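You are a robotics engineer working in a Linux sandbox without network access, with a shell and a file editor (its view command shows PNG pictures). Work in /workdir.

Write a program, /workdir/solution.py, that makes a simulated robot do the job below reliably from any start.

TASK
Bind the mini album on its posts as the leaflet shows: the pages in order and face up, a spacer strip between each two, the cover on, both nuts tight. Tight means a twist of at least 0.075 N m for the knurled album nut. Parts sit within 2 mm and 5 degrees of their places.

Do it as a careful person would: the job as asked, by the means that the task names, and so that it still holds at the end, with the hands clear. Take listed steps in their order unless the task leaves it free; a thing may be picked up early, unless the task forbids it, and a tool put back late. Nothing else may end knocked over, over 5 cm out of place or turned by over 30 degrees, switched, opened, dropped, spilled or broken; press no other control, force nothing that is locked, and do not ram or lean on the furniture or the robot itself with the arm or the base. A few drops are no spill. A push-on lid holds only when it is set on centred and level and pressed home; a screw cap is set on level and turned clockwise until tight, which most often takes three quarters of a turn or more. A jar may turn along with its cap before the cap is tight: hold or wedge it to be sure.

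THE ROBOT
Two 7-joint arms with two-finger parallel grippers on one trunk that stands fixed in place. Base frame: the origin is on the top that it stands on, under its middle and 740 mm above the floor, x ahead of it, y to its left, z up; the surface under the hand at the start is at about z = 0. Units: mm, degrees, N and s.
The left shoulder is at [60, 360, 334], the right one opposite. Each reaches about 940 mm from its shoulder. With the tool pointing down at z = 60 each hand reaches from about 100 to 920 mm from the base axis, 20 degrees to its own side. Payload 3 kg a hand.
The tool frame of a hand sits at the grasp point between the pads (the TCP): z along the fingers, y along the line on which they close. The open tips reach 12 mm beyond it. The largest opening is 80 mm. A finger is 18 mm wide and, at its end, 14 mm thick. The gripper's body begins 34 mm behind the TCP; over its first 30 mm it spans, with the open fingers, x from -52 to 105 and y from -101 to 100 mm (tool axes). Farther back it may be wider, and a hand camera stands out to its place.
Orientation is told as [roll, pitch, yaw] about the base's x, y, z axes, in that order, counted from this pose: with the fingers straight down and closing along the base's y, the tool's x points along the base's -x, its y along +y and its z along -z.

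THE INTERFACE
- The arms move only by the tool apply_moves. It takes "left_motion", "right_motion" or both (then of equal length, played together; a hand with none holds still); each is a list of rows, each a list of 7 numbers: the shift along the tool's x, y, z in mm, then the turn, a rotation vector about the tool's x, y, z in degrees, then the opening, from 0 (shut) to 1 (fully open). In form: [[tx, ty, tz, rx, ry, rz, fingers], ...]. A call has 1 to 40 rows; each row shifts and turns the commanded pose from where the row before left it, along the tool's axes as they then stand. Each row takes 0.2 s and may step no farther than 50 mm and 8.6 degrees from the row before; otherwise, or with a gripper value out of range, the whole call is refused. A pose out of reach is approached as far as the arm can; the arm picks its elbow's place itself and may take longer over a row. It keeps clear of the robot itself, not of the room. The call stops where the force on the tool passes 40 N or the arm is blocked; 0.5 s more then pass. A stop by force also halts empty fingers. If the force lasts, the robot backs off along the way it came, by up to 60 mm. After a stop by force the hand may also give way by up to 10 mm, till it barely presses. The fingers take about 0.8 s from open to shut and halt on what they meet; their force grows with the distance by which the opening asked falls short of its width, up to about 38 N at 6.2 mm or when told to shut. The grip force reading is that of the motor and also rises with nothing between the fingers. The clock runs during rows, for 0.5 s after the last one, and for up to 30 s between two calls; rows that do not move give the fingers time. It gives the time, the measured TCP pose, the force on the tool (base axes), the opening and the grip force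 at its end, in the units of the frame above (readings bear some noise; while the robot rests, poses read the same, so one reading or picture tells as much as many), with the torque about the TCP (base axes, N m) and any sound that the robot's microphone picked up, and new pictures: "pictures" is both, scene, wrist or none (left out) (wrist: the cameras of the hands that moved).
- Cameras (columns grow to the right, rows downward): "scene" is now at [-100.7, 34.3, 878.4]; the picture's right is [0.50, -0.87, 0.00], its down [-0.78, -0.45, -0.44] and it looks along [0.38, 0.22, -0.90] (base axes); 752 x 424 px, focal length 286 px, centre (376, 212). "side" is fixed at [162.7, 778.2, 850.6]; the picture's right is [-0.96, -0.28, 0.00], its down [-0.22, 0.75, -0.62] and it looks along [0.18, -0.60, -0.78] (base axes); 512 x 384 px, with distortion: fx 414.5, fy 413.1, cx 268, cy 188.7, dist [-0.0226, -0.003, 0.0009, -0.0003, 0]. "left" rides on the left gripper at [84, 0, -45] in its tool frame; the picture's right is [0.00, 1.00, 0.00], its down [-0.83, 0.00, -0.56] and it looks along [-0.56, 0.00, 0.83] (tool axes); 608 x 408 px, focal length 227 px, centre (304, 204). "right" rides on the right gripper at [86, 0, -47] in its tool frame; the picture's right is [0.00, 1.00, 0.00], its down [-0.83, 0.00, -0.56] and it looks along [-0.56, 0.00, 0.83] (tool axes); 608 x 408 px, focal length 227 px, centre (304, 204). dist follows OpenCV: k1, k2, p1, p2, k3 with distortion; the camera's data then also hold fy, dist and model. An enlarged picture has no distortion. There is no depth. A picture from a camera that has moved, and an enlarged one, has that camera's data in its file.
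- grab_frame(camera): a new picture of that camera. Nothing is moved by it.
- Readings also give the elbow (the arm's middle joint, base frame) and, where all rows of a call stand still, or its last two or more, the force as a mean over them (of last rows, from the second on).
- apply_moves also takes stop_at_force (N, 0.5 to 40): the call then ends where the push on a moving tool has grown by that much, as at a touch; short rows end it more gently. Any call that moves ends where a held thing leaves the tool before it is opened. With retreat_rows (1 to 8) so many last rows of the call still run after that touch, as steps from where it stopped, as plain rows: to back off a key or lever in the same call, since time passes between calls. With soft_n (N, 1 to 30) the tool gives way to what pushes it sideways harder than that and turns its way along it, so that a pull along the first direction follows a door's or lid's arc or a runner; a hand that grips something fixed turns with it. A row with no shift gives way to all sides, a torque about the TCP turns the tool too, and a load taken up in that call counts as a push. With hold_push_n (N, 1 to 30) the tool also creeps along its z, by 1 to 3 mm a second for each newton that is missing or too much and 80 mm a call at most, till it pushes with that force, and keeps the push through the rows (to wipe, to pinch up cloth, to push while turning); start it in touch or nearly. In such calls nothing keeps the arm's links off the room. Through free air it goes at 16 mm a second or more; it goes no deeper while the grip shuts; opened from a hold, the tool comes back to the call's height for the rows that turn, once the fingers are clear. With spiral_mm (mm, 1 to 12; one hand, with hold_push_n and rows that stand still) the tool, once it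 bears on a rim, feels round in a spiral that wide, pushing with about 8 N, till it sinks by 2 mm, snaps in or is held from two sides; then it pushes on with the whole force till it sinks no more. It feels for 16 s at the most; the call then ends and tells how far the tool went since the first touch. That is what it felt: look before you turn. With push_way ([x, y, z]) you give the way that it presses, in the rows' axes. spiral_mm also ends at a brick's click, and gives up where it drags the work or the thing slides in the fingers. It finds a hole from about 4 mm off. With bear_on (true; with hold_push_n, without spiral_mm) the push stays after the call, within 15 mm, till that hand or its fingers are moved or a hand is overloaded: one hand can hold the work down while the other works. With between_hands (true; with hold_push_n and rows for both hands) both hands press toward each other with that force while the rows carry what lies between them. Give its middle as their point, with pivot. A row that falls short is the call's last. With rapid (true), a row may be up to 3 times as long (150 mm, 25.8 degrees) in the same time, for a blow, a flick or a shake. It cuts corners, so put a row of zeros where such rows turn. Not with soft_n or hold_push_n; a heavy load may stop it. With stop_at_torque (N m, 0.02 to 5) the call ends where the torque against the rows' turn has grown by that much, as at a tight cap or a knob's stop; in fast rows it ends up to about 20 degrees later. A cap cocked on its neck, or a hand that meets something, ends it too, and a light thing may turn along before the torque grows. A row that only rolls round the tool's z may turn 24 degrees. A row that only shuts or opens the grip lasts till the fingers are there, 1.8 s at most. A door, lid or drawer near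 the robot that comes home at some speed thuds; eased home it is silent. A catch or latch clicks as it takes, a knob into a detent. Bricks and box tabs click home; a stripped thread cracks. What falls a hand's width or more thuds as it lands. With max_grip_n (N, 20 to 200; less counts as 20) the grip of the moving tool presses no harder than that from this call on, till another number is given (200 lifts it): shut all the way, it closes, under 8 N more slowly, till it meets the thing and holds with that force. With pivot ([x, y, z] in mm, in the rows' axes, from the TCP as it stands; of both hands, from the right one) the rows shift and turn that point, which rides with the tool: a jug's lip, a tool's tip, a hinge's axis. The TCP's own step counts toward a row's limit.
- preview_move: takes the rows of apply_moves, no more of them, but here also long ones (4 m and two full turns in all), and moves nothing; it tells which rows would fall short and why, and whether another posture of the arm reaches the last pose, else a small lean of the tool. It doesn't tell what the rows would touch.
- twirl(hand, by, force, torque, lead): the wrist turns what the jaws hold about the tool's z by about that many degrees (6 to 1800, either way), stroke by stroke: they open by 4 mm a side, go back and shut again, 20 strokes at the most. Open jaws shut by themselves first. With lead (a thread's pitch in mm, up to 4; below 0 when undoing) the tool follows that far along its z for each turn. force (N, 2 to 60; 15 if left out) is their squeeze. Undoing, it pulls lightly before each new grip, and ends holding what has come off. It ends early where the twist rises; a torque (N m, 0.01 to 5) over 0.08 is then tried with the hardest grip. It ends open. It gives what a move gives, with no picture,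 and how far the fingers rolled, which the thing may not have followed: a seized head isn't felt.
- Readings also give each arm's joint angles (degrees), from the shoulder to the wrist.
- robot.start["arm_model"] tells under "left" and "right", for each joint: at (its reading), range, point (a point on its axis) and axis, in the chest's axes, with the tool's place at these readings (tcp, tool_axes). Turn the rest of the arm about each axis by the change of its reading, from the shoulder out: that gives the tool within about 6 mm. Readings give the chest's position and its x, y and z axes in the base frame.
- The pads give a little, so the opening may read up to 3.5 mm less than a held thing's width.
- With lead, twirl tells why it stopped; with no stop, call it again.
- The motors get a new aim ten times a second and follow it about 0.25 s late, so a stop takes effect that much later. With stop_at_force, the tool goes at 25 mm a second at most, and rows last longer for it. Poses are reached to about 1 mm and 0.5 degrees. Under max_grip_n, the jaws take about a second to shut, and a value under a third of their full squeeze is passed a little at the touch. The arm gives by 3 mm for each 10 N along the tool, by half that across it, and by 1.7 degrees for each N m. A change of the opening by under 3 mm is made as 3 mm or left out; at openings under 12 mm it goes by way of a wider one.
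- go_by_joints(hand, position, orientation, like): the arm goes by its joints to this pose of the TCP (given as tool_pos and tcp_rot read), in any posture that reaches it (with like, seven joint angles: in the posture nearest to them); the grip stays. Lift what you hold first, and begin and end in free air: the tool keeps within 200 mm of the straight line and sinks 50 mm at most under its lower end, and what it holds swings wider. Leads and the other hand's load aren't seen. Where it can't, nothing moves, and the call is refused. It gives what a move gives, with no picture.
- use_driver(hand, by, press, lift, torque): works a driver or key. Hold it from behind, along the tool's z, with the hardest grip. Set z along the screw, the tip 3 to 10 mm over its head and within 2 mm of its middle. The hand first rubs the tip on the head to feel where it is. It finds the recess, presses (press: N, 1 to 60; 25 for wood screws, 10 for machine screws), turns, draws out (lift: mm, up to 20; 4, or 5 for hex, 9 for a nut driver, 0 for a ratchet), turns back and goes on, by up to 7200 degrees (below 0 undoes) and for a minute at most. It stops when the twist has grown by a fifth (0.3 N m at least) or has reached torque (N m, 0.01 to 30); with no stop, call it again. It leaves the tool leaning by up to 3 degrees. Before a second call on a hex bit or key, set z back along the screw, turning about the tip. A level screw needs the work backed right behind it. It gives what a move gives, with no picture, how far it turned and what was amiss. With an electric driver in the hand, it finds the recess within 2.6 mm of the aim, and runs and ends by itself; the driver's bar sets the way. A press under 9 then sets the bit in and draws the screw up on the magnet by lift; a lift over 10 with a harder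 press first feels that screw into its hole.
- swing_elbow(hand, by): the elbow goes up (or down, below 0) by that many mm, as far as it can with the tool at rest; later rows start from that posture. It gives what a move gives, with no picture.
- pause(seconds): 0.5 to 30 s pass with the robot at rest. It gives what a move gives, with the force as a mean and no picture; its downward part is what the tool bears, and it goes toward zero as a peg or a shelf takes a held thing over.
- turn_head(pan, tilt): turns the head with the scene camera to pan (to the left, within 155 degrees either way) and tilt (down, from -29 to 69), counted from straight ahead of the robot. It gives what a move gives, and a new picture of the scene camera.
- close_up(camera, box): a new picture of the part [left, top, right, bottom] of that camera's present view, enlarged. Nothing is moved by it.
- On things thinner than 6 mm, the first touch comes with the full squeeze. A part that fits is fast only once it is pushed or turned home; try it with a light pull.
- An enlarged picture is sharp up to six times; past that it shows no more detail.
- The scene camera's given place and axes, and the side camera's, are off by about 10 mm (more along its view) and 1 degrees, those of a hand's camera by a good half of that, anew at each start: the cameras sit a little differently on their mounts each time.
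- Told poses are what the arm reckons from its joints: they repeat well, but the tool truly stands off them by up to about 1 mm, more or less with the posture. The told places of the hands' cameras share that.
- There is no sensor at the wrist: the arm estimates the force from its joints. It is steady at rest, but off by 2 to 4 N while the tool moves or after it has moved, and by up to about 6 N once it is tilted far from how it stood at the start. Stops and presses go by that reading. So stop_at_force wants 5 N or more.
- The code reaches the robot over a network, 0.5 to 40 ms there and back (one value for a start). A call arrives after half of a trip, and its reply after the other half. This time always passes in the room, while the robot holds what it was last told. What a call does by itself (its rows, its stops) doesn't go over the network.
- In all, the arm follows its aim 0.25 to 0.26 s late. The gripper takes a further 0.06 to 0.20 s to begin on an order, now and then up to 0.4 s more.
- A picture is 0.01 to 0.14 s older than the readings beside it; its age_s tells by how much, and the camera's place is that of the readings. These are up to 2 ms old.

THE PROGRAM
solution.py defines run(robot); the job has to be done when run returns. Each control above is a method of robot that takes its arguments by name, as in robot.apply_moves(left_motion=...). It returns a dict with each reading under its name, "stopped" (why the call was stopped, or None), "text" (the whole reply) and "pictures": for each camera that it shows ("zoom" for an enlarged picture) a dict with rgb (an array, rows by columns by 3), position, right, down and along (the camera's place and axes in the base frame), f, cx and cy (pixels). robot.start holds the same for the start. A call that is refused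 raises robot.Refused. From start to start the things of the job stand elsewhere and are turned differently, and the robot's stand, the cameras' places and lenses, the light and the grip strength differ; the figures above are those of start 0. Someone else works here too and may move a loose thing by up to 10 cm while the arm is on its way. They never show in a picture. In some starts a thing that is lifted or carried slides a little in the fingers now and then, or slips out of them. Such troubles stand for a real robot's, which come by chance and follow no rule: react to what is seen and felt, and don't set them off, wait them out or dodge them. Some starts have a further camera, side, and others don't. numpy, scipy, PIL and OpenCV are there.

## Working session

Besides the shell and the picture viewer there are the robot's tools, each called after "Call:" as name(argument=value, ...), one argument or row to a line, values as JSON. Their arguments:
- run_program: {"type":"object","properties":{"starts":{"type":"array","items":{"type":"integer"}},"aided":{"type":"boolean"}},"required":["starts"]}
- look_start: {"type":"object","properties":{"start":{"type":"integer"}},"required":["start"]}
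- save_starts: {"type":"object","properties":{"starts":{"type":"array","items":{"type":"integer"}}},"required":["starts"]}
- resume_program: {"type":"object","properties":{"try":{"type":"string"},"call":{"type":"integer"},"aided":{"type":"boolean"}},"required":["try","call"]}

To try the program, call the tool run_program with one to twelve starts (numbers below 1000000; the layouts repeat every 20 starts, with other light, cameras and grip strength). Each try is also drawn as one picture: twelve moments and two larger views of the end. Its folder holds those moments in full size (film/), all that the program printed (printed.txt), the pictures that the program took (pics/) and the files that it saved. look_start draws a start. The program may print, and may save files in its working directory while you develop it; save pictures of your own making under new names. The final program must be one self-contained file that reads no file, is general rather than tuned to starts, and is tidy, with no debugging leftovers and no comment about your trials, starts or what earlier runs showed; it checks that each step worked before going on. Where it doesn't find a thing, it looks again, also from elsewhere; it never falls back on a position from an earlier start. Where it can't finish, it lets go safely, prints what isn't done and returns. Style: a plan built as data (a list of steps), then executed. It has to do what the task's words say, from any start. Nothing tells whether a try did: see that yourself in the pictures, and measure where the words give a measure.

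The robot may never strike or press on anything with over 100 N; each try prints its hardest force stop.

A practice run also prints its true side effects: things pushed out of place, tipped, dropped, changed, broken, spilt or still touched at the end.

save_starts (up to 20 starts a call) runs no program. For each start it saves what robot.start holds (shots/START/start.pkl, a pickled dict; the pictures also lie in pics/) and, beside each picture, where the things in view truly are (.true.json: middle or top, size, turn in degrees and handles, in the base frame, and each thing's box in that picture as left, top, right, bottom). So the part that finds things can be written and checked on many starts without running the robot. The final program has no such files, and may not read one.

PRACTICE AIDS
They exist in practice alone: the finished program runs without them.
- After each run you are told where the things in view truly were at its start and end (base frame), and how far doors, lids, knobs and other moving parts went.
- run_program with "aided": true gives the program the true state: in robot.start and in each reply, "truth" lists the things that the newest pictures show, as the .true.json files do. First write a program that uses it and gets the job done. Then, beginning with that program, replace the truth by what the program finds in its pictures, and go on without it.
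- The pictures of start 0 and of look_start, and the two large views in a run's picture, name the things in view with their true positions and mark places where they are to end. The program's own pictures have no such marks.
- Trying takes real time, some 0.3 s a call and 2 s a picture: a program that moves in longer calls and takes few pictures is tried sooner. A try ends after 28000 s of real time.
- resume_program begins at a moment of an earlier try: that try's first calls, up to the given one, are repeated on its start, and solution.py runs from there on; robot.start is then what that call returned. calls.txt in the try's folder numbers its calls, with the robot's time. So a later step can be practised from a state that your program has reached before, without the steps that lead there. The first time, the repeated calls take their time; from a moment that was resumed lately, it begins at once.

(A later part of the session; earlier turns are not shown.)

```bash
cd /workdir && cat src/p1_vision.py
```

```text
"""Bind the mini album: pages in the leaflet's order, spacers between, cover on, nuts tight.

The right hand threads every part; the left hand brings over what lies beyond the right
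one's reach. Everything is located with the hand cameras, by fitting the parts' edges.
Poses are 4 x 4 matrices in the base frame; units are mm, degrees and N.
"""
from collections import namedtuple
from contextlib import suppress
from itertools import product

import cv2
import numpy as np
from scipy.ndimage import gaussian_filter1d
from scipy.optimize import least_squares
from scipy.spatial.transform import Rotation

# ----------------------------------------------------------------------------- the kit

# A flat part's frame lies in the middle of its top face, x toward its holes, y along it.
Plate = namedtuple("Plate", "half_width thickness hole_x")
PAGE = Plate(27.0, 3.0, 18.5)
COVER = Plate(27.0, 4.0, 18.5)
SPACER = Plate(8.5, 4.0, 0.0)
HALF_LENGTH, BACK_THICKNESS = 62.5, 5.0
HOLE_Y, HOLE_RADIUS = 40.0, 2.9
POST_HEIGHT, POST_RADIUS = 43.0, 2.5
TRINKET_HEIGHT, TRINKET_RADIUS, TRINKET_X = 4.0, 14.0, -24.0
RISER_HEIGHT = 8.0
NUT_HEIGHT, NUT_RADIUS, NUT_FACE_RADIUS, NUT_BORE_RADIUS = 12.0, 9.5, 8.7, 2.85
COLLAR_HEIGHT, COLLAR_RADIUS = 3.6, 7.5
THREAD_PITCH = 0.8

# Hue and range of colour strength, both against the grey of the craft board.
Kind = namedtuple("Kind", "plate hue strength")
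KINDS = {
    "blue": Kind(PAGE, 198, (0.12, 1.2)),
    "pink": Kind(PAGE, 349, (0.22, 1.2)),
    "green": Kind(PAGE, 100, (0.15, 1.2)),
    "yellow": Kind(PAGE, 55, (0.40, 1.6)),
    "purple": Kind(PAGE, 272, (0.12, 1.2)),
    "cover": Kind(COVER, 35, (0.0, 0.30)),
    "spacer": Kind(SPACER, 35, (0.30, 1.2)),
    "nut": Kind(None, 42, (0.45, 2.5)),
}
PAGE_COLOURS = [name for name, kind in KINDS.items() if kind.plate is PAGE]

# ---------------------------------------------------------------------------- geometry

POINTING_DOWN = np.diag([-1.0, 1.0, -1.0, 1.0])


def frame(xyz=(0, 0, 0), rpy=(0, 0, 0)):
    pose = np.eye(4)
    pose[:3, :3] = Rotation.from_euler("xyz", rpy, degrees=True).as_matrix()
    pose[:3, 3] = xyz
    return pose


def tool_frame(xyz, rpy):
    return frame(xyz, rpy) @ POINTING_DOWN


def nudged(pose, step):
    """The pose after a shift and a rotation vector in its own axes."""
    change = frame(step[:3])
    change[:3, :3] = Rotation.from_rotvec(step[3:], degrees=True).as_matrix()
    return pose @ change


def step_between(start, end):
    change = np.linalg.inv(start) @ end
    return np.r_[change[:3, 3], Rotation.from_matrix(change[:3, :3]).as_rotvec(degrees=True)]


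def near(first, second, mm, degrees=180):
    step = step_between(first, second)
    return np.linalg.norm(step[:3]) <= mm and np.linalg.norm(step[3:]) <= degrees


def raised(pose, by):
    return frame((0, 0, by)) @ pose


def placed(pose, points):
    return np.asarray(points, float) @ pose[:3, :3].T + pose[:3, 3]


def within(pose, points):
    return (np.asarray(points, float) - pose[:3, 3]) @ pose[:3, :3]


def wrapped(angle):
    return (angle + 180) % 360 - 180


def heading(pose):
    return np.degrees(np.arctan2(-pose[0, 1], pose[1, 1]))


def tilt(pose):
    return np.degrees(np.arccos(min(1.0, abs(pose[2, 2]))))


def levelled(pose):
    return frame(pose[:3, 3], (0, 0, heading(pose)))


def grid(xs, ys, z=0.0):
    return np.stack(np.broadcast_arrays(np.asarray(xs, float)[:, None], np.asarray(ys, float), z), -1)


def corners(xs, ys, zs):
    return np.array(list(product(xs, ys, zs)), float)


# ---------------------------------------------------------------------------- outlines
# An outline maps the camera's place, in the part's frame, to a list of edges.
# An edge is an array of points, each with its tangent.

def line(start, end, count):
    start, end = np.array(start, float), np.array(end, float)
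    along = (end - start) / np.linalg.norm(end - start)
    return np.c_[np.linspace(start, end, count), np.tile(along, (count, 1))]


def circle(centre, radius, count):
    angle = np.linspace(0, 2 * np.pi, count, endpoint=False)
    cos, sin, zero = np.cos(angle), np.sin(angle), np.zeros(count)
    return np.c_[np.add(centre, radius * np.c_[cos, sin, zero]), -sin, cos, zero]


def flanks(eye, centre, radius, low, high, count):
    """The two lines that bound an upright cylinder as seen from the eye."""
    toward = eye[:2] - centre
    distance = max(np.linalg.norm(toward), 1.01 * radius)
    bearing, spread = np.arctan2(toward[1], toward[0]), np.arccos(radius / distance)
    feet = [centre + radius * np.array([np.cos(a), np.sin(a)]) for a in (bearing - spread, bearing + spread)]
    return [line([*foot, low], [*foot, high], count) for foot in feet]


def plate_outline(plate, holes=True, at_foot=False):
    """The rim of the top face; at_foot takes the sides that face the camera at their foot instead."""
    w, l = plate.half_width, HALF_LENGTH
    bores = [circle((plate.hole_x, s * HOLE_Y, 0), HOLE_RADIUS, 16) for s in (-1, 1)] if holes else []

    def outline(eye):
        sides = [(s, -plate.thickness * (at_foot and s * eye[0] > w)) for s in (-1, 1)]
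        ends = [(s, -plate.thickness * (at_foot and s * eye[1] > l)) for s in (-1, 1)]
        return ([line((s * w, 4 - l, z), (s * w, l - 4, z), 40) for s, z in sides]
                + [line((3 - w, s * l, z), (w - 3, s * l, z), 16) for s, z in ends] + bores)
    return outline


def posts_outline(stack_height):
    """The posts above the stack. The album's frame lies between their feet, on the back."""
    def outline(eye):
        return [edge for s in (-1, 1) for edge in flanks(
            eye, np.array([0, s * HOLE_Y]), POST_RADIUS, stack_height + 1, POST_HEIGHT - 2, 16)]
    return outline


def nut_outline(eye):
    """A nut's frame lies in the middle of its top face; its collar is at the bottom."""
    body = circle((0, 0, NUT_FACE_RADIUS - NUT_RADIUS), NUT_RADIUS - 0.1, 48)
    collar = circle((0, 0, -NUT_HEIGHT), COLLAR_RADIUS, 48)
    slope = (body[:, :2] @ eye[:2] / NUT_RADIUS - NUT_RADIUS) / max(eye[2], 1)
    body[slope > 0, 2] = COLLAR_HEIGHT - NUT_HEIGHT
    return [circle((0, 0, 0), NUT_BORE_RADIUS, 24), circle((0, 0, 0), NUT_FACE_RADIUS, 48),
            body[slope > -0.7], collar[slope * COLLAR_HEIGHT > NUT_RADIUS - COLLAR_RADIUS + 0.5]]


# ---------------------------------------------------------------------------- pictures

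def in_finger(local, opening, margin):
    """Which points, in the tool's axes, lie within a finger as seen along the tool's x."""
    out, depth = np.abs(local[..., 1]) - opening / 2, local[..., 2]
    return (out > -margin) & (out < 17 + 0.6 * np.maximum(0, 6 - depth)) & (depth < 14)


class View:
    """A hand camera's picture, with the pose and the opening of the hand that took it."""

    def __init__(self, picture, arm):
        self.rgb = picture["rgb"].astype(np.float32)
        self.focal = picture["f"]
        self.centre = np.array([picture["cx"], picture["cy"]]) - 0.5
        self.told = frame(picture["position"])
        self.told[:3, :3] = Rotation.from_matrix(
            np.stack([picture["right"], picture["down"], picture["along"]], 1)).as_matrix()
        self.tool, self.width, self.mount = arm.pose, arm.width, arm.mount
        self.finger_margin = 2.5

    @property
    def camera(self):
        return self.told @ self.mount

    def project(self, points, mount=None):
        local = within(self.camera if mount is None else self.told @ mount, points)
        return self.centre + self.focal * local[..., :2] / np.maximum(local[..., 2:], 1e-3)

    def colours(self, points):
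        return self.sample(self.project(points))

    def sample(self, pixels):
        pixels = np.clip(pixels, -1e4, 1e4).astype(np.float32)
        flat = pixels.reshape(pixels.shape[0], -1, 2)
        colours = cv2.remap(self.rgb, flat, None, cv2.INTER_LINEAR, borderMode=cv2.BORDER_REPLICATE)
        return colours.reshape(*pixels.shape[:-1], 3)

    def shows(self, points):
        """Which points lie inside the picture and not behind a finger."""
        pixels = self.project(points)
        inside = np.all((pixels > 3) & (pixels < np.array(self.rgb.shape[1::-1]) - 4), -1)
        eye, local = within(self.tool, self.camera[:3, 3]), within(self.tool, points)
        for x in (10.0, 0.0, -10.0):
            share = (eye[0] - x) / np.maximum(eye[0] - local[..., :1], 1e-3)
            crossing = eye + share * (local - eye)
            hidden = in_finger(crossing, self.width, self.finger_margin) | (crossing[..., 2] < -25)
            inside &= ~((share[..., 0] < 1) & hidden)
        return inside

    def find_edge(self, edge, reach, as_line=False):
        """Looks up to reach mm to both sides of an edge's points for where it truly lies.

        Gives the pixels found, the normals, the contrasts and the reach in pixels.
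        """
        points = edge[:, :3]
        pixels = self.project(points)
        along = self.project(points + 0.05 * edge[:, 3:]) - pixels
        along /= np.linalg.norm(along, axis=1, keepdims=True) + 1e-9
        normal = along[:, ::-1] * (-1, 1)
        span = np.maximum(reach * self.focal / np.linalg.norm(points - self.camera[:3, 3], axis=1), 2.5)
        step = max(0.05, 0.4 / np.median(span))
        steps = np.arange(-int(1 / step) - 5, int(1 / step) + 6) * step
        across = pixels[:, None] + (span[:, None] * steps)[..., None] * normal[:, None]
        aside = (3 * step * span[:, None] * along)[:, None]
        profile = sum(self.sample(across + k * aside) for k in (-1, 0, 1)) / 3
        slope = 5 * np.linalg.norm(gaussian_filter1d(profile, 1.8, axis=1, order=1), axis=2)
        before, here, after, steps = slope[:, 4:-6], slope[:, 5:-5], slope[:, 6:-4], steps[5:-5]
        favour = np.exp(-0.7 * steps ** 2)
        if as_line:
            favour = np.exp(-((steps - strongest_line(points, here, steps)[:, None]) / (3 * step)) ** 2)
        peaks = here * (here >= before) * (here > after)
        best = np.arange(len(points)), np.argmax(peaks * favour, 1)
        curve = np.minimum(before[best] - 2 * here[best] + after[best], -1e-6)
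        offset = steps[best[1]] + step * np.clip(0.5 * (before[best] - after[best]) / curve, -0.5, 0.5)
        return pixels + (offset * span)[:, None] * normal, normal, peaks[best], span

    def misses(self, points, found, normal):
        """How far points fall from their edges, in pixels, and how that grows as they move."""
        local = within(self.camera, points)
        slant = local[:, :2] / local[:, 2:]
        growth = self.focal / local[:, 2:] * np.c_[normal, -(normal * slant).sum(1)]
        return ((self.project(points) - found) * normal).sum(1), growth @ self.camera[:3, :3].T


def strongest_line(points, contrast, steps):
    """For each point of a straight edge, the offset of the line that most points vote for."""
    share = np.linalg.norm(points - points[0], axis=1) / np.linalg.norm(points[-1] - points[0])
    first, last = (index.reshape(-1, 1) for index in np.indices((len(steps), len(steps))))
    index = np.rint(first + share * (last - first)).astype(int)
    votes = np.sqrt(np.minimum(contrast, 120))[np.arange(len(points)), index].mean(1)
    votes *= 1 - 0.08 * (steps[first] ** 2 + steps[last] ** 2 + (steps[first] - steps[last]) ** 2)[:, 0]
    return steps[index[votes.argmax()]]


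Fit = namedtuple("Fit", "pose support")
EDGE_CONTRAST = 12.0


def visible_edges(view, outline, pose):
    """For each edge of an outline at a pose, its visible points in the base frame."""
    edges = outline(within(pose, view.camera[:3, 3]))
    whole = np.vstack(edges)
    whole = np.c_[placed(pose, whole[:, :3]), whole[:, 3:] @ pose[:3, :3].T]
    cuts = np.cumsum([len(edge) for edge in edges])[:-1]
    return [edge[seen] for edge, seen in zip(np.split(whole, cuts), np.split(view.shows(whole[:, :3]), cuts))]


def support(views, outline, pose):
    """The share of an outline's edges that the pictures bear out."""
    hits = {}
    for view in views:
        edges = visible_edges(view, outline, pose)
        for number, edge in enumerate(edges):
            if len(edge) >= 5:
                found, normal, contrast, span = view.find_edge(edge, 1.5)
                miss = np.abs(view.misses(edge[:, :3], found, normal)[0])
                hits.setdefault(number, []).extend((miss < np.maximum(0.8, 0.22 * span)) & (contrast > EDGE_CONTRAST))
    return sum(np.mean(hit) for hit in hits.values()) / max(len(hits), 0.8 * len(edges))


def fit(views, outline, pose, slack, reaches):
    """Moves a pose, by about slack at most, till its outline lies on the pictures' edges."""
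    stiffness, moved = 1 / np.square(np.array(slack, float)), np.zeros(6)
    for reach in reaches:
        targets = []
        for view in views:
            matches = []
            for edge in visible_edges(view, outline, pose):
                if len(edge) >= 5:
                    straight = np.allclose(edge[0, 3:], edge[1, 3:])
                    if straight or np.ptp(edge[:, :3], axis=0).max() > 2.5 * reach:
                        matches.append((edge[:, :3], *view.find_edge(edge, reach, straight and reach > 1.4)))
            if matches:
                points, found, normal, contrast, span = (np.concatenate(column) for column in zip(*matches))
                trust = ramp(contrast, 0.6 * EDGE_CONTRAST, 2 * EDGE_CONTRAST)
                targets.append((view, within(pose, points), found, normal, span, trust))
        for tolerance in (0.6, 0.3, 0.2, 0.12):
            matrix, pull = np.diag(stiffness), stiffness * moved
            for view, local, found, normal, span, trust in targets:
                miss, growth = view.misses(placed(pose, local), found, normal)
                growth = growth @ pose[:3, :3]
                jacobian = np.c_[growth, np.radians(np.cross(local, growth))]
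                weight = 0.25 * trust / ((tolerance * span) ** 2 + miss ** 2)
                matrix, pull = matrix + (jacobian.T * weight) @ jacobian, pull + jacobian.T @ (weight * miss)
            step = -np.linalg.solve(matrix, pull)
            pose, moved = nudged(pose, step), moved + step
    return Fit(pose, support(views, outline, pose))


def best_fit(views, outlines, poses, slack, reaches, enough=0.85):
    best = None
    for pose in poses:
        results = [fit(views, outline, pose, slack, reaches) for outline in outlines]
        best = max(([best] if best else []) + results, key=lambda result: result.support)
        if best.support >= enough:
            break
    return best


def outlines_of(name):
    plate = KINDS[name].plate
    return [plate_outline(plate), plate_outline(plate, at_foot=True)] if plate else [nut_outline]


# --------------------------------------------------------------------- finding the parts

CELL = 2.0
MAP_X, MAP_Y = np.arange(60, 640, CELL), np.arange(-420, 780, CELL)


def tones(rgb, grey):
    """Brightness, hue and colour strength against a neutral grey."""
    red, green, blue = np.moveaxis(np.log((rgb + 4) / (grey + 4)), -1, 0)
    a, b = red - (green + blue) / 2, 0.866 * (green - blue)
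    return rgb.max(-1) / grey.max(), np.degrees(np.arctan2(b, a)), np.hypot(a, b)


def ramp(value, low, high):
    return np.clip((value - low) / (high - low), 0, 1)


def stands_out(brightness, hue, strength):
    """How unlike the craft board a colour is."""
    return np.maximum(ramp(brightness, 1.35, 1.8), ramp(strength * np.minimum(brightness, 1.2), 0.16, 0.28))


def likeness(name, brightness, hue, strength):
    kind = KINDS[name]
    low, high = kind.strength
    off = np.abs(wrapped(hue - kind.hue))
    if name == "cover":
        return ramp(brightness, 1.3, 1.7) * ramp(strength, high + 0.1, high) * ramp(off * strength, 12, 7)
    like = ramp(strength * brightness, 0.14, 0.24) * ramp(strength, low - 0.06, low + 0.04) * ramp(off, 36, 18)
    glare = ramp(brightness, 2.2, 2.6) * ramp(strength, 0.4, 0.3)
    return np.maximum(like, glare) if name == "nut" else like


def cell_mask(shape_test, radius):
    steps = np.arange(-(radius // CELL), radius // CELL + 1) * CELL
    mask = shape_test(*np.meshgrid(steps, steps, indexing="ij")).astype(np.float32)
    return mask / mask.sum()


def plate_template(plate, yaw):
    cos, sin = np.cos(np.radians(yaw)), np.sin(np.radians(yaw))

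    def beyond(x, y):
        return np.maximum(np.abs(cos * x + sin * y) - plate.half_width, np.abs(cos * y - sin * x) - HALF_LENGTH)
    return (cell_mask(lambda x, y: beyond(x, y) < -1, 82)
            - cell_mask(lambda x, y: np.abs(beyond(x, y) - 6) < 4, 82))


def nut_template():
    return (cell_mask(lambda x, y: np.hypot(x, y) < NUT_RADIUS, 20)
            - 2 * cell_mask(lambda x, y: np.abs(np.hypot(x, y) - 17) < 2.5, 20))


class TopView:
    """A picture redrawn as seen from straight above, on the plane at a given height.

    With the pose at which a part is expected, only its surroundings are drawn.
    """

    def __init__(self, view, height, board=None, expected=None, radius=150):
        self.view, self.height = view, height
        self.xs, self.ys, self.hints = MAP_X, MAP_Y, []
        if expected is not None:
            self.xs, self.ys = (c + np.arange(-radius, radius, CELL) for c in expected[:2, 3])
            self.hints = [raised(expected, height - expected[2, 3])]
        points = grid(self.xs, self.ys, height)
        self.seen = view.shows(points)
        self.rgb = sum(view.colours(points + (dx, dy, 0)) for dx in (-0.5, 0.5) for dy in (-0.5, 0.5)) / 4
        self.grey = board_grey(view, board)
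        self.tones = tones(self.rgb, self.grey)

    def candidates(self, name, count):
        """The places that look most like that kind of part, best first."""
        plate = KINDS[name].plate
        evidence = (stands_out(*self.tones) + likeness(name, *self.tones)) / 2
        evidence = np.where(self.seen, evidence, 0.3).astype(np.float32)
        yaws = np.arange(-90, 90, 5) if plate else [0]
        scores = np.array([cv2.filter2D(evidence, -1, plate_template(plate, yaw) if plate else nut_template())
                           for yaw in yaws])
        score, poses = scores.max(0) * self.seen, []
        while len(poses) < count and score.max() > 0.2:
            i, j = np.unravel_index(score.argmax(), score.shape)
            poses.append(frame((self.xs[i], self.ys[j], self.height), (0, 0, yaws[scores[:, i, j].argmax()])))
            local = np.abs(within(poses[-1], grid(self.xs, self.ys, self.height)))
            score[np.all(local[..., :2] < ((plate.half_width + 6, 45) if plate else 14), -1)] = 0
        return poses

    def sightings(self, name, count):
        fits = (examine(self.view, self.grey, name, pose) for pose in self.hints + self.candidates(name, count))
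        return [result for result in fits if result]


def board_grey(view, board):
    """The colour of the craft board: the largest dark thing in the work area."""
    points = board.points if board else grid(MAP_X[::4], MAP_Y[::4])
    colours = view.colours(points)[view.shows(points)]
    if len(colours) < 20:
        colours = view.rgb[::8, ::8].reshape(-1, 3)
    colours = colours[np.argsort(colours.sum(1))]
    low, high = (0.2, 0.5) if board else (0.1, 0.25)
    return np.median(colours[int(low * len(colours)):int(high * len(colours))], 0) + 1e-3


def spot_contrast(view, pose, centres, inner, outer):
    """How much round spots on a part, such as its holes, differ from their surroundings."""
    contrasts = []
    for centre in centres:
        spot, around = (placed(pose, circle(centre, r, 16)[:, :3]) for r in (inner, outer))
        if view.shows(spot).all():
            spot, around = (np.median(view.colours(points), 0) for points in (spot, around))
            contrasts.append(np.linalg.norm(spot - around) / (np.linalg.norm(around) + 1))
    return np.mean(contrasts) if contrasts else 0.0


def hole_contrast(view, plate, pose):
    return spot_contrast(view, pose, [(plate.hole_x, s * HOLE_Y, 0) for s in (-1, 1)], 1.2, 5.0)


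def has_colour(view, grey, name, pose):
    """Whether the face of a plate at this pose, beside any trinket, has that part's colour."""
    plate = KINDS[name].plate
    points = placed(pose, grid(np.linspace(-0.8, 0.8, 12) * plate.half_width, np.r_[-58:-22:2, 24:60:2]))
    colours = view.colours(points)[view.shows(points)]
    if len(colours) < 100 or stands_out(*tones(colours, grey)).mean() < 0.7:
        return False
    if np.mean(colours.max(1) < 250) > 0.15:
        colours = colours[colours.max(1) < 250]
    shades = tones(colours, grey)
    votes = {rival: likeness(rival, *shades).mean() for rival in PAGE_COLOURS + ["cover", name]}
    if plate is SPACER:
        return votes[name] > 0.55 and np.median(shades[1]) < (KINDS[name].hue + KINDS["yellow"].hue) / 2 + 2
    return votes[name] == max(votes.values()) and votes[name] > (0.3 if name == "cover" else 0.55)


LOOSE = (12, 12, 10, 8, 8, 10)


def examine(view, grey, name, pose):
    """Fits that kind of part at a likely place. Gives the fit if it is truly there."""
    plate = KINDS[name].plate
    if plate is None:
        starts = [along_ray(view, pose, rise) for rise in (3, 9, -3)]
        result = best_fit([view], [nut_outline], starts, (5, 5, 5, 1, 1, 1), (3, 2, 1, 0.6), 0.7)
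        real = result.support > 0.5 and spot_contrast(view, result.pose, [(0, 0, 0)], 1.0, 6.0) > 0.2
        return result if real else None
    face = placed(pose, grid(np.linspace(-0.6, 0.6, 5) * plate.half_width, np.arange(-50, 51, 5)))
    if likeness(name, *tones(view.colours(face), grey)).mean() < 0.15:
        return None
    starts = [along_ray(view, pose, rise) @ frame((0, slide, 0)) for slide in (0, 7, -7) for rise in (0, 10, -8)]
    starts += [pose @ frame(rpy=(roll, pitch, 0)) for roll, pitch in ((18, 0), (-18, 0), (0, 25), (0, -25))]
    rough = best_fit([view], [plate_outline(plate, holes=False)], starts, LOOSE, (7, 4, 2), 0.8)
    pose = max((rough.pose, rough.pose @ frame(rpy=(0, 0, 180))), key=lambda p: hole_contrast(view, plate, p))
    result = best_fit([view], outlines_of(name), [pose], LOOSE, (2, 1.5, 1, 0.6))
    real = result.support > 0.6 and has_colour(view, grey, name, result.pose)
    if plate is SPACER:
        real = real and hole_contrast(view, plate, result.pose) > 0.2
    return result if real else None


def along_ray(view, pose, rise):
    """The pose moved up by that much, along the camera's line of sight."""
    ray = pose[:3, 3] - view.camera[:3, 3]
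    return frame(ray * rise / ray[2]) @ pose


def same_thing(view, first, second):
    """Whether two poses can stem from one thing. A single picture leaves its distance in doubt."""
    return near(first, second, 20) or near(along_ray(view, first, second[2, 3] - first[2, 3]), second, 9)


class Board:
    """The craft board's extent, from a picture that shows most of it."""

    def __init__(self, view, height=0.0):
        top = TopView(view, height)
        dark = ((top.tones[0] < 1.5) & (top.tones[2] < 0.17) & top.seen).astype(np.uint8)
        dark = cv2.morphologyEx(dark, cv2.MORPH_OPEN, np.ones((4, 4)))
        count, labels, stats, _ = cv2.connectedComponentsWithStats(dark)
        self.found = count > 1 and stats[1:, cv2.CC_STAT_AREA].max() * CELL ** 2 > 60000
        if self.found:
            mat = labels == 1 + stats[1:, cv2.CC_STAT_AREA].argmax()
            rows, columns = np.flatnonzero(mat.sum(1) > 80), np.flatnonzero(mat.sum(0) > 15)
            self.low = np.array([top.xs[rows[0]], top.ys[columns[0]]])
            self.high = np.array([top.xs[rows[-1]], top.ys[columns[-1]]])
            self.middle = (self.low + self.high) / 2
            self.height = height

    @property
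    def points(self):
        return grid(*(np.arange(low + 8, high - 8, 6) for low, high in zip(self.low, self.high)), self.height)
```

```bash
cd /workdir && cat src/p2_arm.py
```

```text
def leaflet_order(view, board):
    """The pages' colours in the order of the leaflet's steps, or None if it can't be read.

    Each step draws its new page in full colour, and the pages that are already on paler.
    """
    slope, across = np.arange(340, 20, -1.5), board.middle[1] + np.arange(450, -450, -1.5)
    points = grid(slope, across)
    points[..., 2] = points[..., 0] * np.cos(np.radians(30))
    points[..., 0] = board.high[0] + 20 + points[..., 0] * np.sin(np.radians(30))
    rgb, seen = cv2.GaussianBlur(view.colours(points), (0, 0), 1), view.shows(points)
    brightness, _, strength = tones(rgb, board_grey(view, board))
    paper = seen & (brightness > 1.4) & (strength < 0.25)
    if paper.mean() < 0.05:
        return None
    brightness, hue, strength = tones(rgb, np.median(rgb[paper], 0))
    paper = (seen & (brightness > 0.7) & (strength < 0.12)).astype(np.float32)
    above = np.roll(cv2.blur(paper, (50, 8)), 17, 0)
    beside = np.minimum(*(np.roll(cv2.blur(paper, (8, 24)), shift, 1) for shift in (-27, 27)))
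    printed = ramp(above, 0.2, 0.4) * ramp(beside, 0.1, 0.25)
    places = {}
    for name in PAGE_COLOURS:
        ink = seen * np.minimum(strength, 1.2) * ramp(np.abs(wrapped(hue - KINDS[name].hue)), 24, 12)
        score = cv2.blur(ink.astype(np.float32), (30, 9)) * printed
        row, column = np.unravel_index(score.argmax(), score.shape)
        best = score[row, column]
        score[max(0, row - 25):row + 25, max(0, column - 35):column + 35] = 0
        debug(f"  leaflet {name} {row} {column} {best:.2f} {score.max():.2f}")  #D
        if best < 0.12 or score.max() > 0.85 * best:
            return None
        places[name] = row, column
    top = min(row for row, _ in places.values())
    cells = {name: (round((row - top) / 58), column) for name, (row, column) in places.items()}
    if np.ptp([column for _, column in cells.values()]) > 280 or max(row for row, _ in cells.values()) > 2:
        return None
    return sorted(cells, key=cells.get)


def solve_mount(views, poses):
    """How a hand camera truly sits, from its fits of one page in several views.

    Gives the correction of the camera's told place, the worst remaining miss and
    how uncertain the views leave the camera's place, both in mm.
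    """
    marks = corners((-PAGE.half_width, PAGE.half_width), (-HALF_LENGTH + 10, HALF_LENGTH - 10), (0,))
    poses = [turned_toward(pose, poses[0]) for pose in poses]
    seen = [view.project(placed(pose, marks)) for view, pose in zip(views, poses)]
    scales = [np.linalg.norm(pose[:3, 3] - view.camera[:3, 3]) / view.focal for view, pose in zip(views, poses)]

    def misses(x):
        mount, points = nudged(np.eye(4), x[:6]), placed(nudged(poses[0], x[6:]), marks)
        return np.array([(view.project(points, mount) - pixels) * scale
                         for view, pixels, scale in zip(views, seen, scales)])

    def residuals(x):
        return np.r_[misses(x).ravel() / 0.2, x[:6] / (5, 5, 5, 0.8, 0.8, 0.8)]
    solution = least_squares(residuals, np.zeros(12))
    x, doubt = solution.x, np.sqrt(np.diag(np.linalg.inv(solution.jac.T @ solution.jac))[:3].max())
    debug(f"  mount {x[:6].round(2)} page {show(nudged(poses[0], x[6:]))} miss {np.abs(misses(x)).max((1, 2)).round(2)} doubt {doubt:.2f}")  #D
    return nudged(np.eye(4), x[:6]), np.abs(misses(x)).max(), doubt


def turned_toward(pose, other):
    """The pose or its half turn, whichever points the way the other does."""
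    return pose if pose[:3, 1] @ other[:3, 1] >= 0 else pose @ frame(rpy=(0, 0, 180))


# -------------------------------------------------------------------------------- arms

class Mishap(Exception):
    """An attempt went wrong and may be made again."""


class Slip(Mishap):
    """A part has left the fingers."""


class Unfinished(Exception):
    """A step can't be completed."""


TIP = 12.0
FULL_OPENING = 80.0
SHOULDER, WRIST = np.array([60.0, 360.0, 334.0]), np.array([0.0, 0.0, -207.0])
CAMERA = np.array([86.0, 0.0, -47.0])
HAND = np.vstack([corners((-35, 35), (-101, 101), (-34, -64)), corners((-52, 105), (-50, 50), (-34, -64))])


class Arm:
    def __init__(self, robot, side):
        self.robot, self.side = robot, side
        self.outward = 1 if side == "left" else -1
        self.mount = np.eye(4)
        self.opening = FULL_OPENING
        self.parked = False
        self.load = None
        self.note(robot.start)
        self.first_view = View(robot.start["pictures"][side], self)

    def note(self, reply):
        self.pose = tool_frame(reply[self.side + "_tool_pos"], reply[self.side + "_tcp_rot"])
        self.width = reply[self.side + "_gripper_width"]
        self.reply, self.at_rest = reply, False
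        return reply["stopped"]

    @property
    def twisted(self):
        """Whether the upper arm has rolled far from the posture with the elbow straight up."""
        return abs(self.reply[self.side + "_joint angles"][2]) > 55

    def rows(self, way, pace, turn=8.0):
        rows, start = [], self.pose
        for end in way:
            shift, spin = end[:3, 3] - start[:3, 3], step_between(start, end)[3:]
            count = int(max(1, np.ceil(np.linalg.norm(shift) / pace), np.ceil(np.linalg.norm(spin) / turn)))
            for i in range(count):
                axes = nudged(start, np.r_[0, 0, 0, spin * i / count])[:3, :3]
                rows.append([float(v) for v in (*(shift @ axes / count), *(spin / count), self.opening / FULL_OPENING)])
            start = end
        return rows

    def might_reach(self, pose):
        """A rough test that spares previews: the wrist is neither too near the shoulder nor too far."""
        reach = placed(pose, WRIST) - SHOULDER * (1, self.outward, 1)
        return np.linalg.norm(reach) > 240 and np.linalg.norm(reach[:2]) < 840

    def preview(self, way):
        """Whether the arm can go this way, and if not, whether it can stand at its end at all."""
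        try:
            text = self.robot.preview_move(**{self.side + "_motion": self.rows(way, 2000, 180)})["text"]
        except self.robot.Refused:
            return False, True
        debug_preview(self, way, text)  #D
        return "every row is in reach" in text, "no clear posture" not in text

    def follow(self, way, pace=40, **options):
        """Moves along the poses. Gives the reason if it did not get to the last."""
        rows = self.rows(way, pace)
        self.parked = False
        for first in range(0, len(rows), 40):
            stopped = self.note(self.robot.apply_moves(**{self.side + "_motion": rows[first:first + 40]}, **options))
            if stopped:
                debug(f"    stopped {self.side} {show(self.pose)} w {self.width}: {stopped[:110]}")  #D
                return stopped
        if not near(self.pose, way[-1], 8, 8) and "hold_push_n" not in options: debug(f"    short {self.side} {show(self.pose)} of {show(way[-1])} {self.reply['text'].split('head pan')[-1]!r}")  #D
        return None if near(self.pose, way[-1], 8, 8) else "the arm fell short"

    def go_by_joints(self, goal):
        """Goes to an upright pose, into the posture with the elbow straight up. Tells whether it could."""
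        x, y = goal[:2, 3] - SHOULDER[:2] * (1, self.outward)
        bearing, yaw = float(np.degrees(np.arctan2(y, x))), float(heading(goal))
        like = [-self.outward * bearing, 0, 0, 130, 0, 50, self.outward * (yaw - bearing)]
        try:
            self.note(self.robot.go_by_joints(hand=self.side, position=goal[:3, 3].tolist(),
                                              orientation=[0, 0, yaw], like=like))
        except self.robot.Refused:
            debug(f"    go_by_joints {self.side} refused {sys.exc_info()[1]} from {show(self.pose)} {self.reply[self.side + '_joint angles']}")  #D
            return False
        debug(f"    by joints {self.side} {show(self.pose)} {self.reply[self.side + '_joint angles']} {self.reply['stopped']}")  #D
        self.parked = False
        return near(self.pose, goal, 20)

    def raise_elbow(self):
        with suppress(self.robot.Refused):
            self.note(self.robot.swing_elbow(hand=self.side, by=200))

    def rise(self, by, pace=15, **options):
        return self.follow([raised(self.pose, by)], pace, **options)

    def descend(self, goal, force=7):
        """Goes down to a pose, or till it touches. Gives the height left."""
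        self.follow([goal], 3, stop_at_force=force)
        return self.pose[2, 3] - goal[2, 3]

    def lower(self, by, force=7):
        return self.descend(raised(self.pose, -by), force)

    def wiggle(self, radius):
        """Circles about its place while pressing down lightly, to get a hole past a ledge."""
        turns = np.linspace(0, 4 * np.pi, 17)
        steps = [radius * np.array([np.cos(a), np.sin(a), 0, 0, 0, 0.5 * np.sin(1.5 * a)]) for a in turns]
        self.follow([nudged(self.pose, step) for step in steps] + [self.pose], hold_push_n=5)

    def settle(self, goal, mm=0.35, degrees=0.35):
        """Creeps to a pose against the joints' friction."""
        for _ in range(6):
            step = step_between(self.pose, goal)
            if near(self.pose, goal, mm, degrees):
                break
            self.follow([nudged(self.pose, step * (0.7 if near(self.pose, goal, 1.5, 1.5) else 1))], 15)

    def jaws(self, opening):
        self.opening = opening
        self.follow([self.pose])

    def look(self, points=None, margin=6, most=5):
        """A new picture, enlarged to the points and a margin in mm around them, if given.

        Pictures lag behind the readings, so the arm comes to rest first.
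        """
        if not self.at_rest:
            self.note(self.robot.pause(seconds=0.5))
            self.at_rest = True
        if points is None:
            reply = self.robot.grab_frame(camera=self.side)
        else:
            first = self.first_view
            points = (points[:, None] + corners(*[(-margin, margin)] * 3)).reshape(-1, 3)
            pixels = first.project(placed(first.tool, within(self.pose, points)), self.mount)
            size = np.array(first.rgb.shape[1::-1], float)
            low, high = np.clip(pixels.min(0), 0, size), np.clip(pixels.max(0), 0, size)
            box = size * max(((high - low) / size).max(), 1 / most)
            low = np.clip((low + high - box) / 2, 0, size - box)
            reply = self.robot.close_up(camera=self.side, box=[float(v) for v in (*low, *(low + box))])
        debug_picture(self, reply)  #D
        return View(next(iter(reply["pictures"].values())), self)


def sweep(stations, turn):
    """Poses along straight legs between stations, turning evenly about the vertical."""
    start, end = stations[0], stations[-1]
    lean = step_between(start, frame(rpy=(0, 0, -turn)) @ end)[3:]
    places = np.array([station[:3, 3] for station in stations])
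    marks = np.r_[0, np.cumsum(np.linalg.norm(np.diff(places, axis=0), axis=1) + 1)]
    marks /= marks[-1]
    way = []
    for share in np.union1d(marks[1:], np.linspace(0, 1, int(abs(turn) // 60) + 2)[1:]):
        pose = frame(rpy=(0, 0, turn * share)) @ nudged(start, np.r_[0, 0, 0, lean * share])
        pose[:3, 3] = [np.interp(share, marks, axis) for axis in places.T]
        way.append(pose)
    return way


def at_least(pose, height):
    return raised(pose, max(0, height - pose[2, 3]))
```

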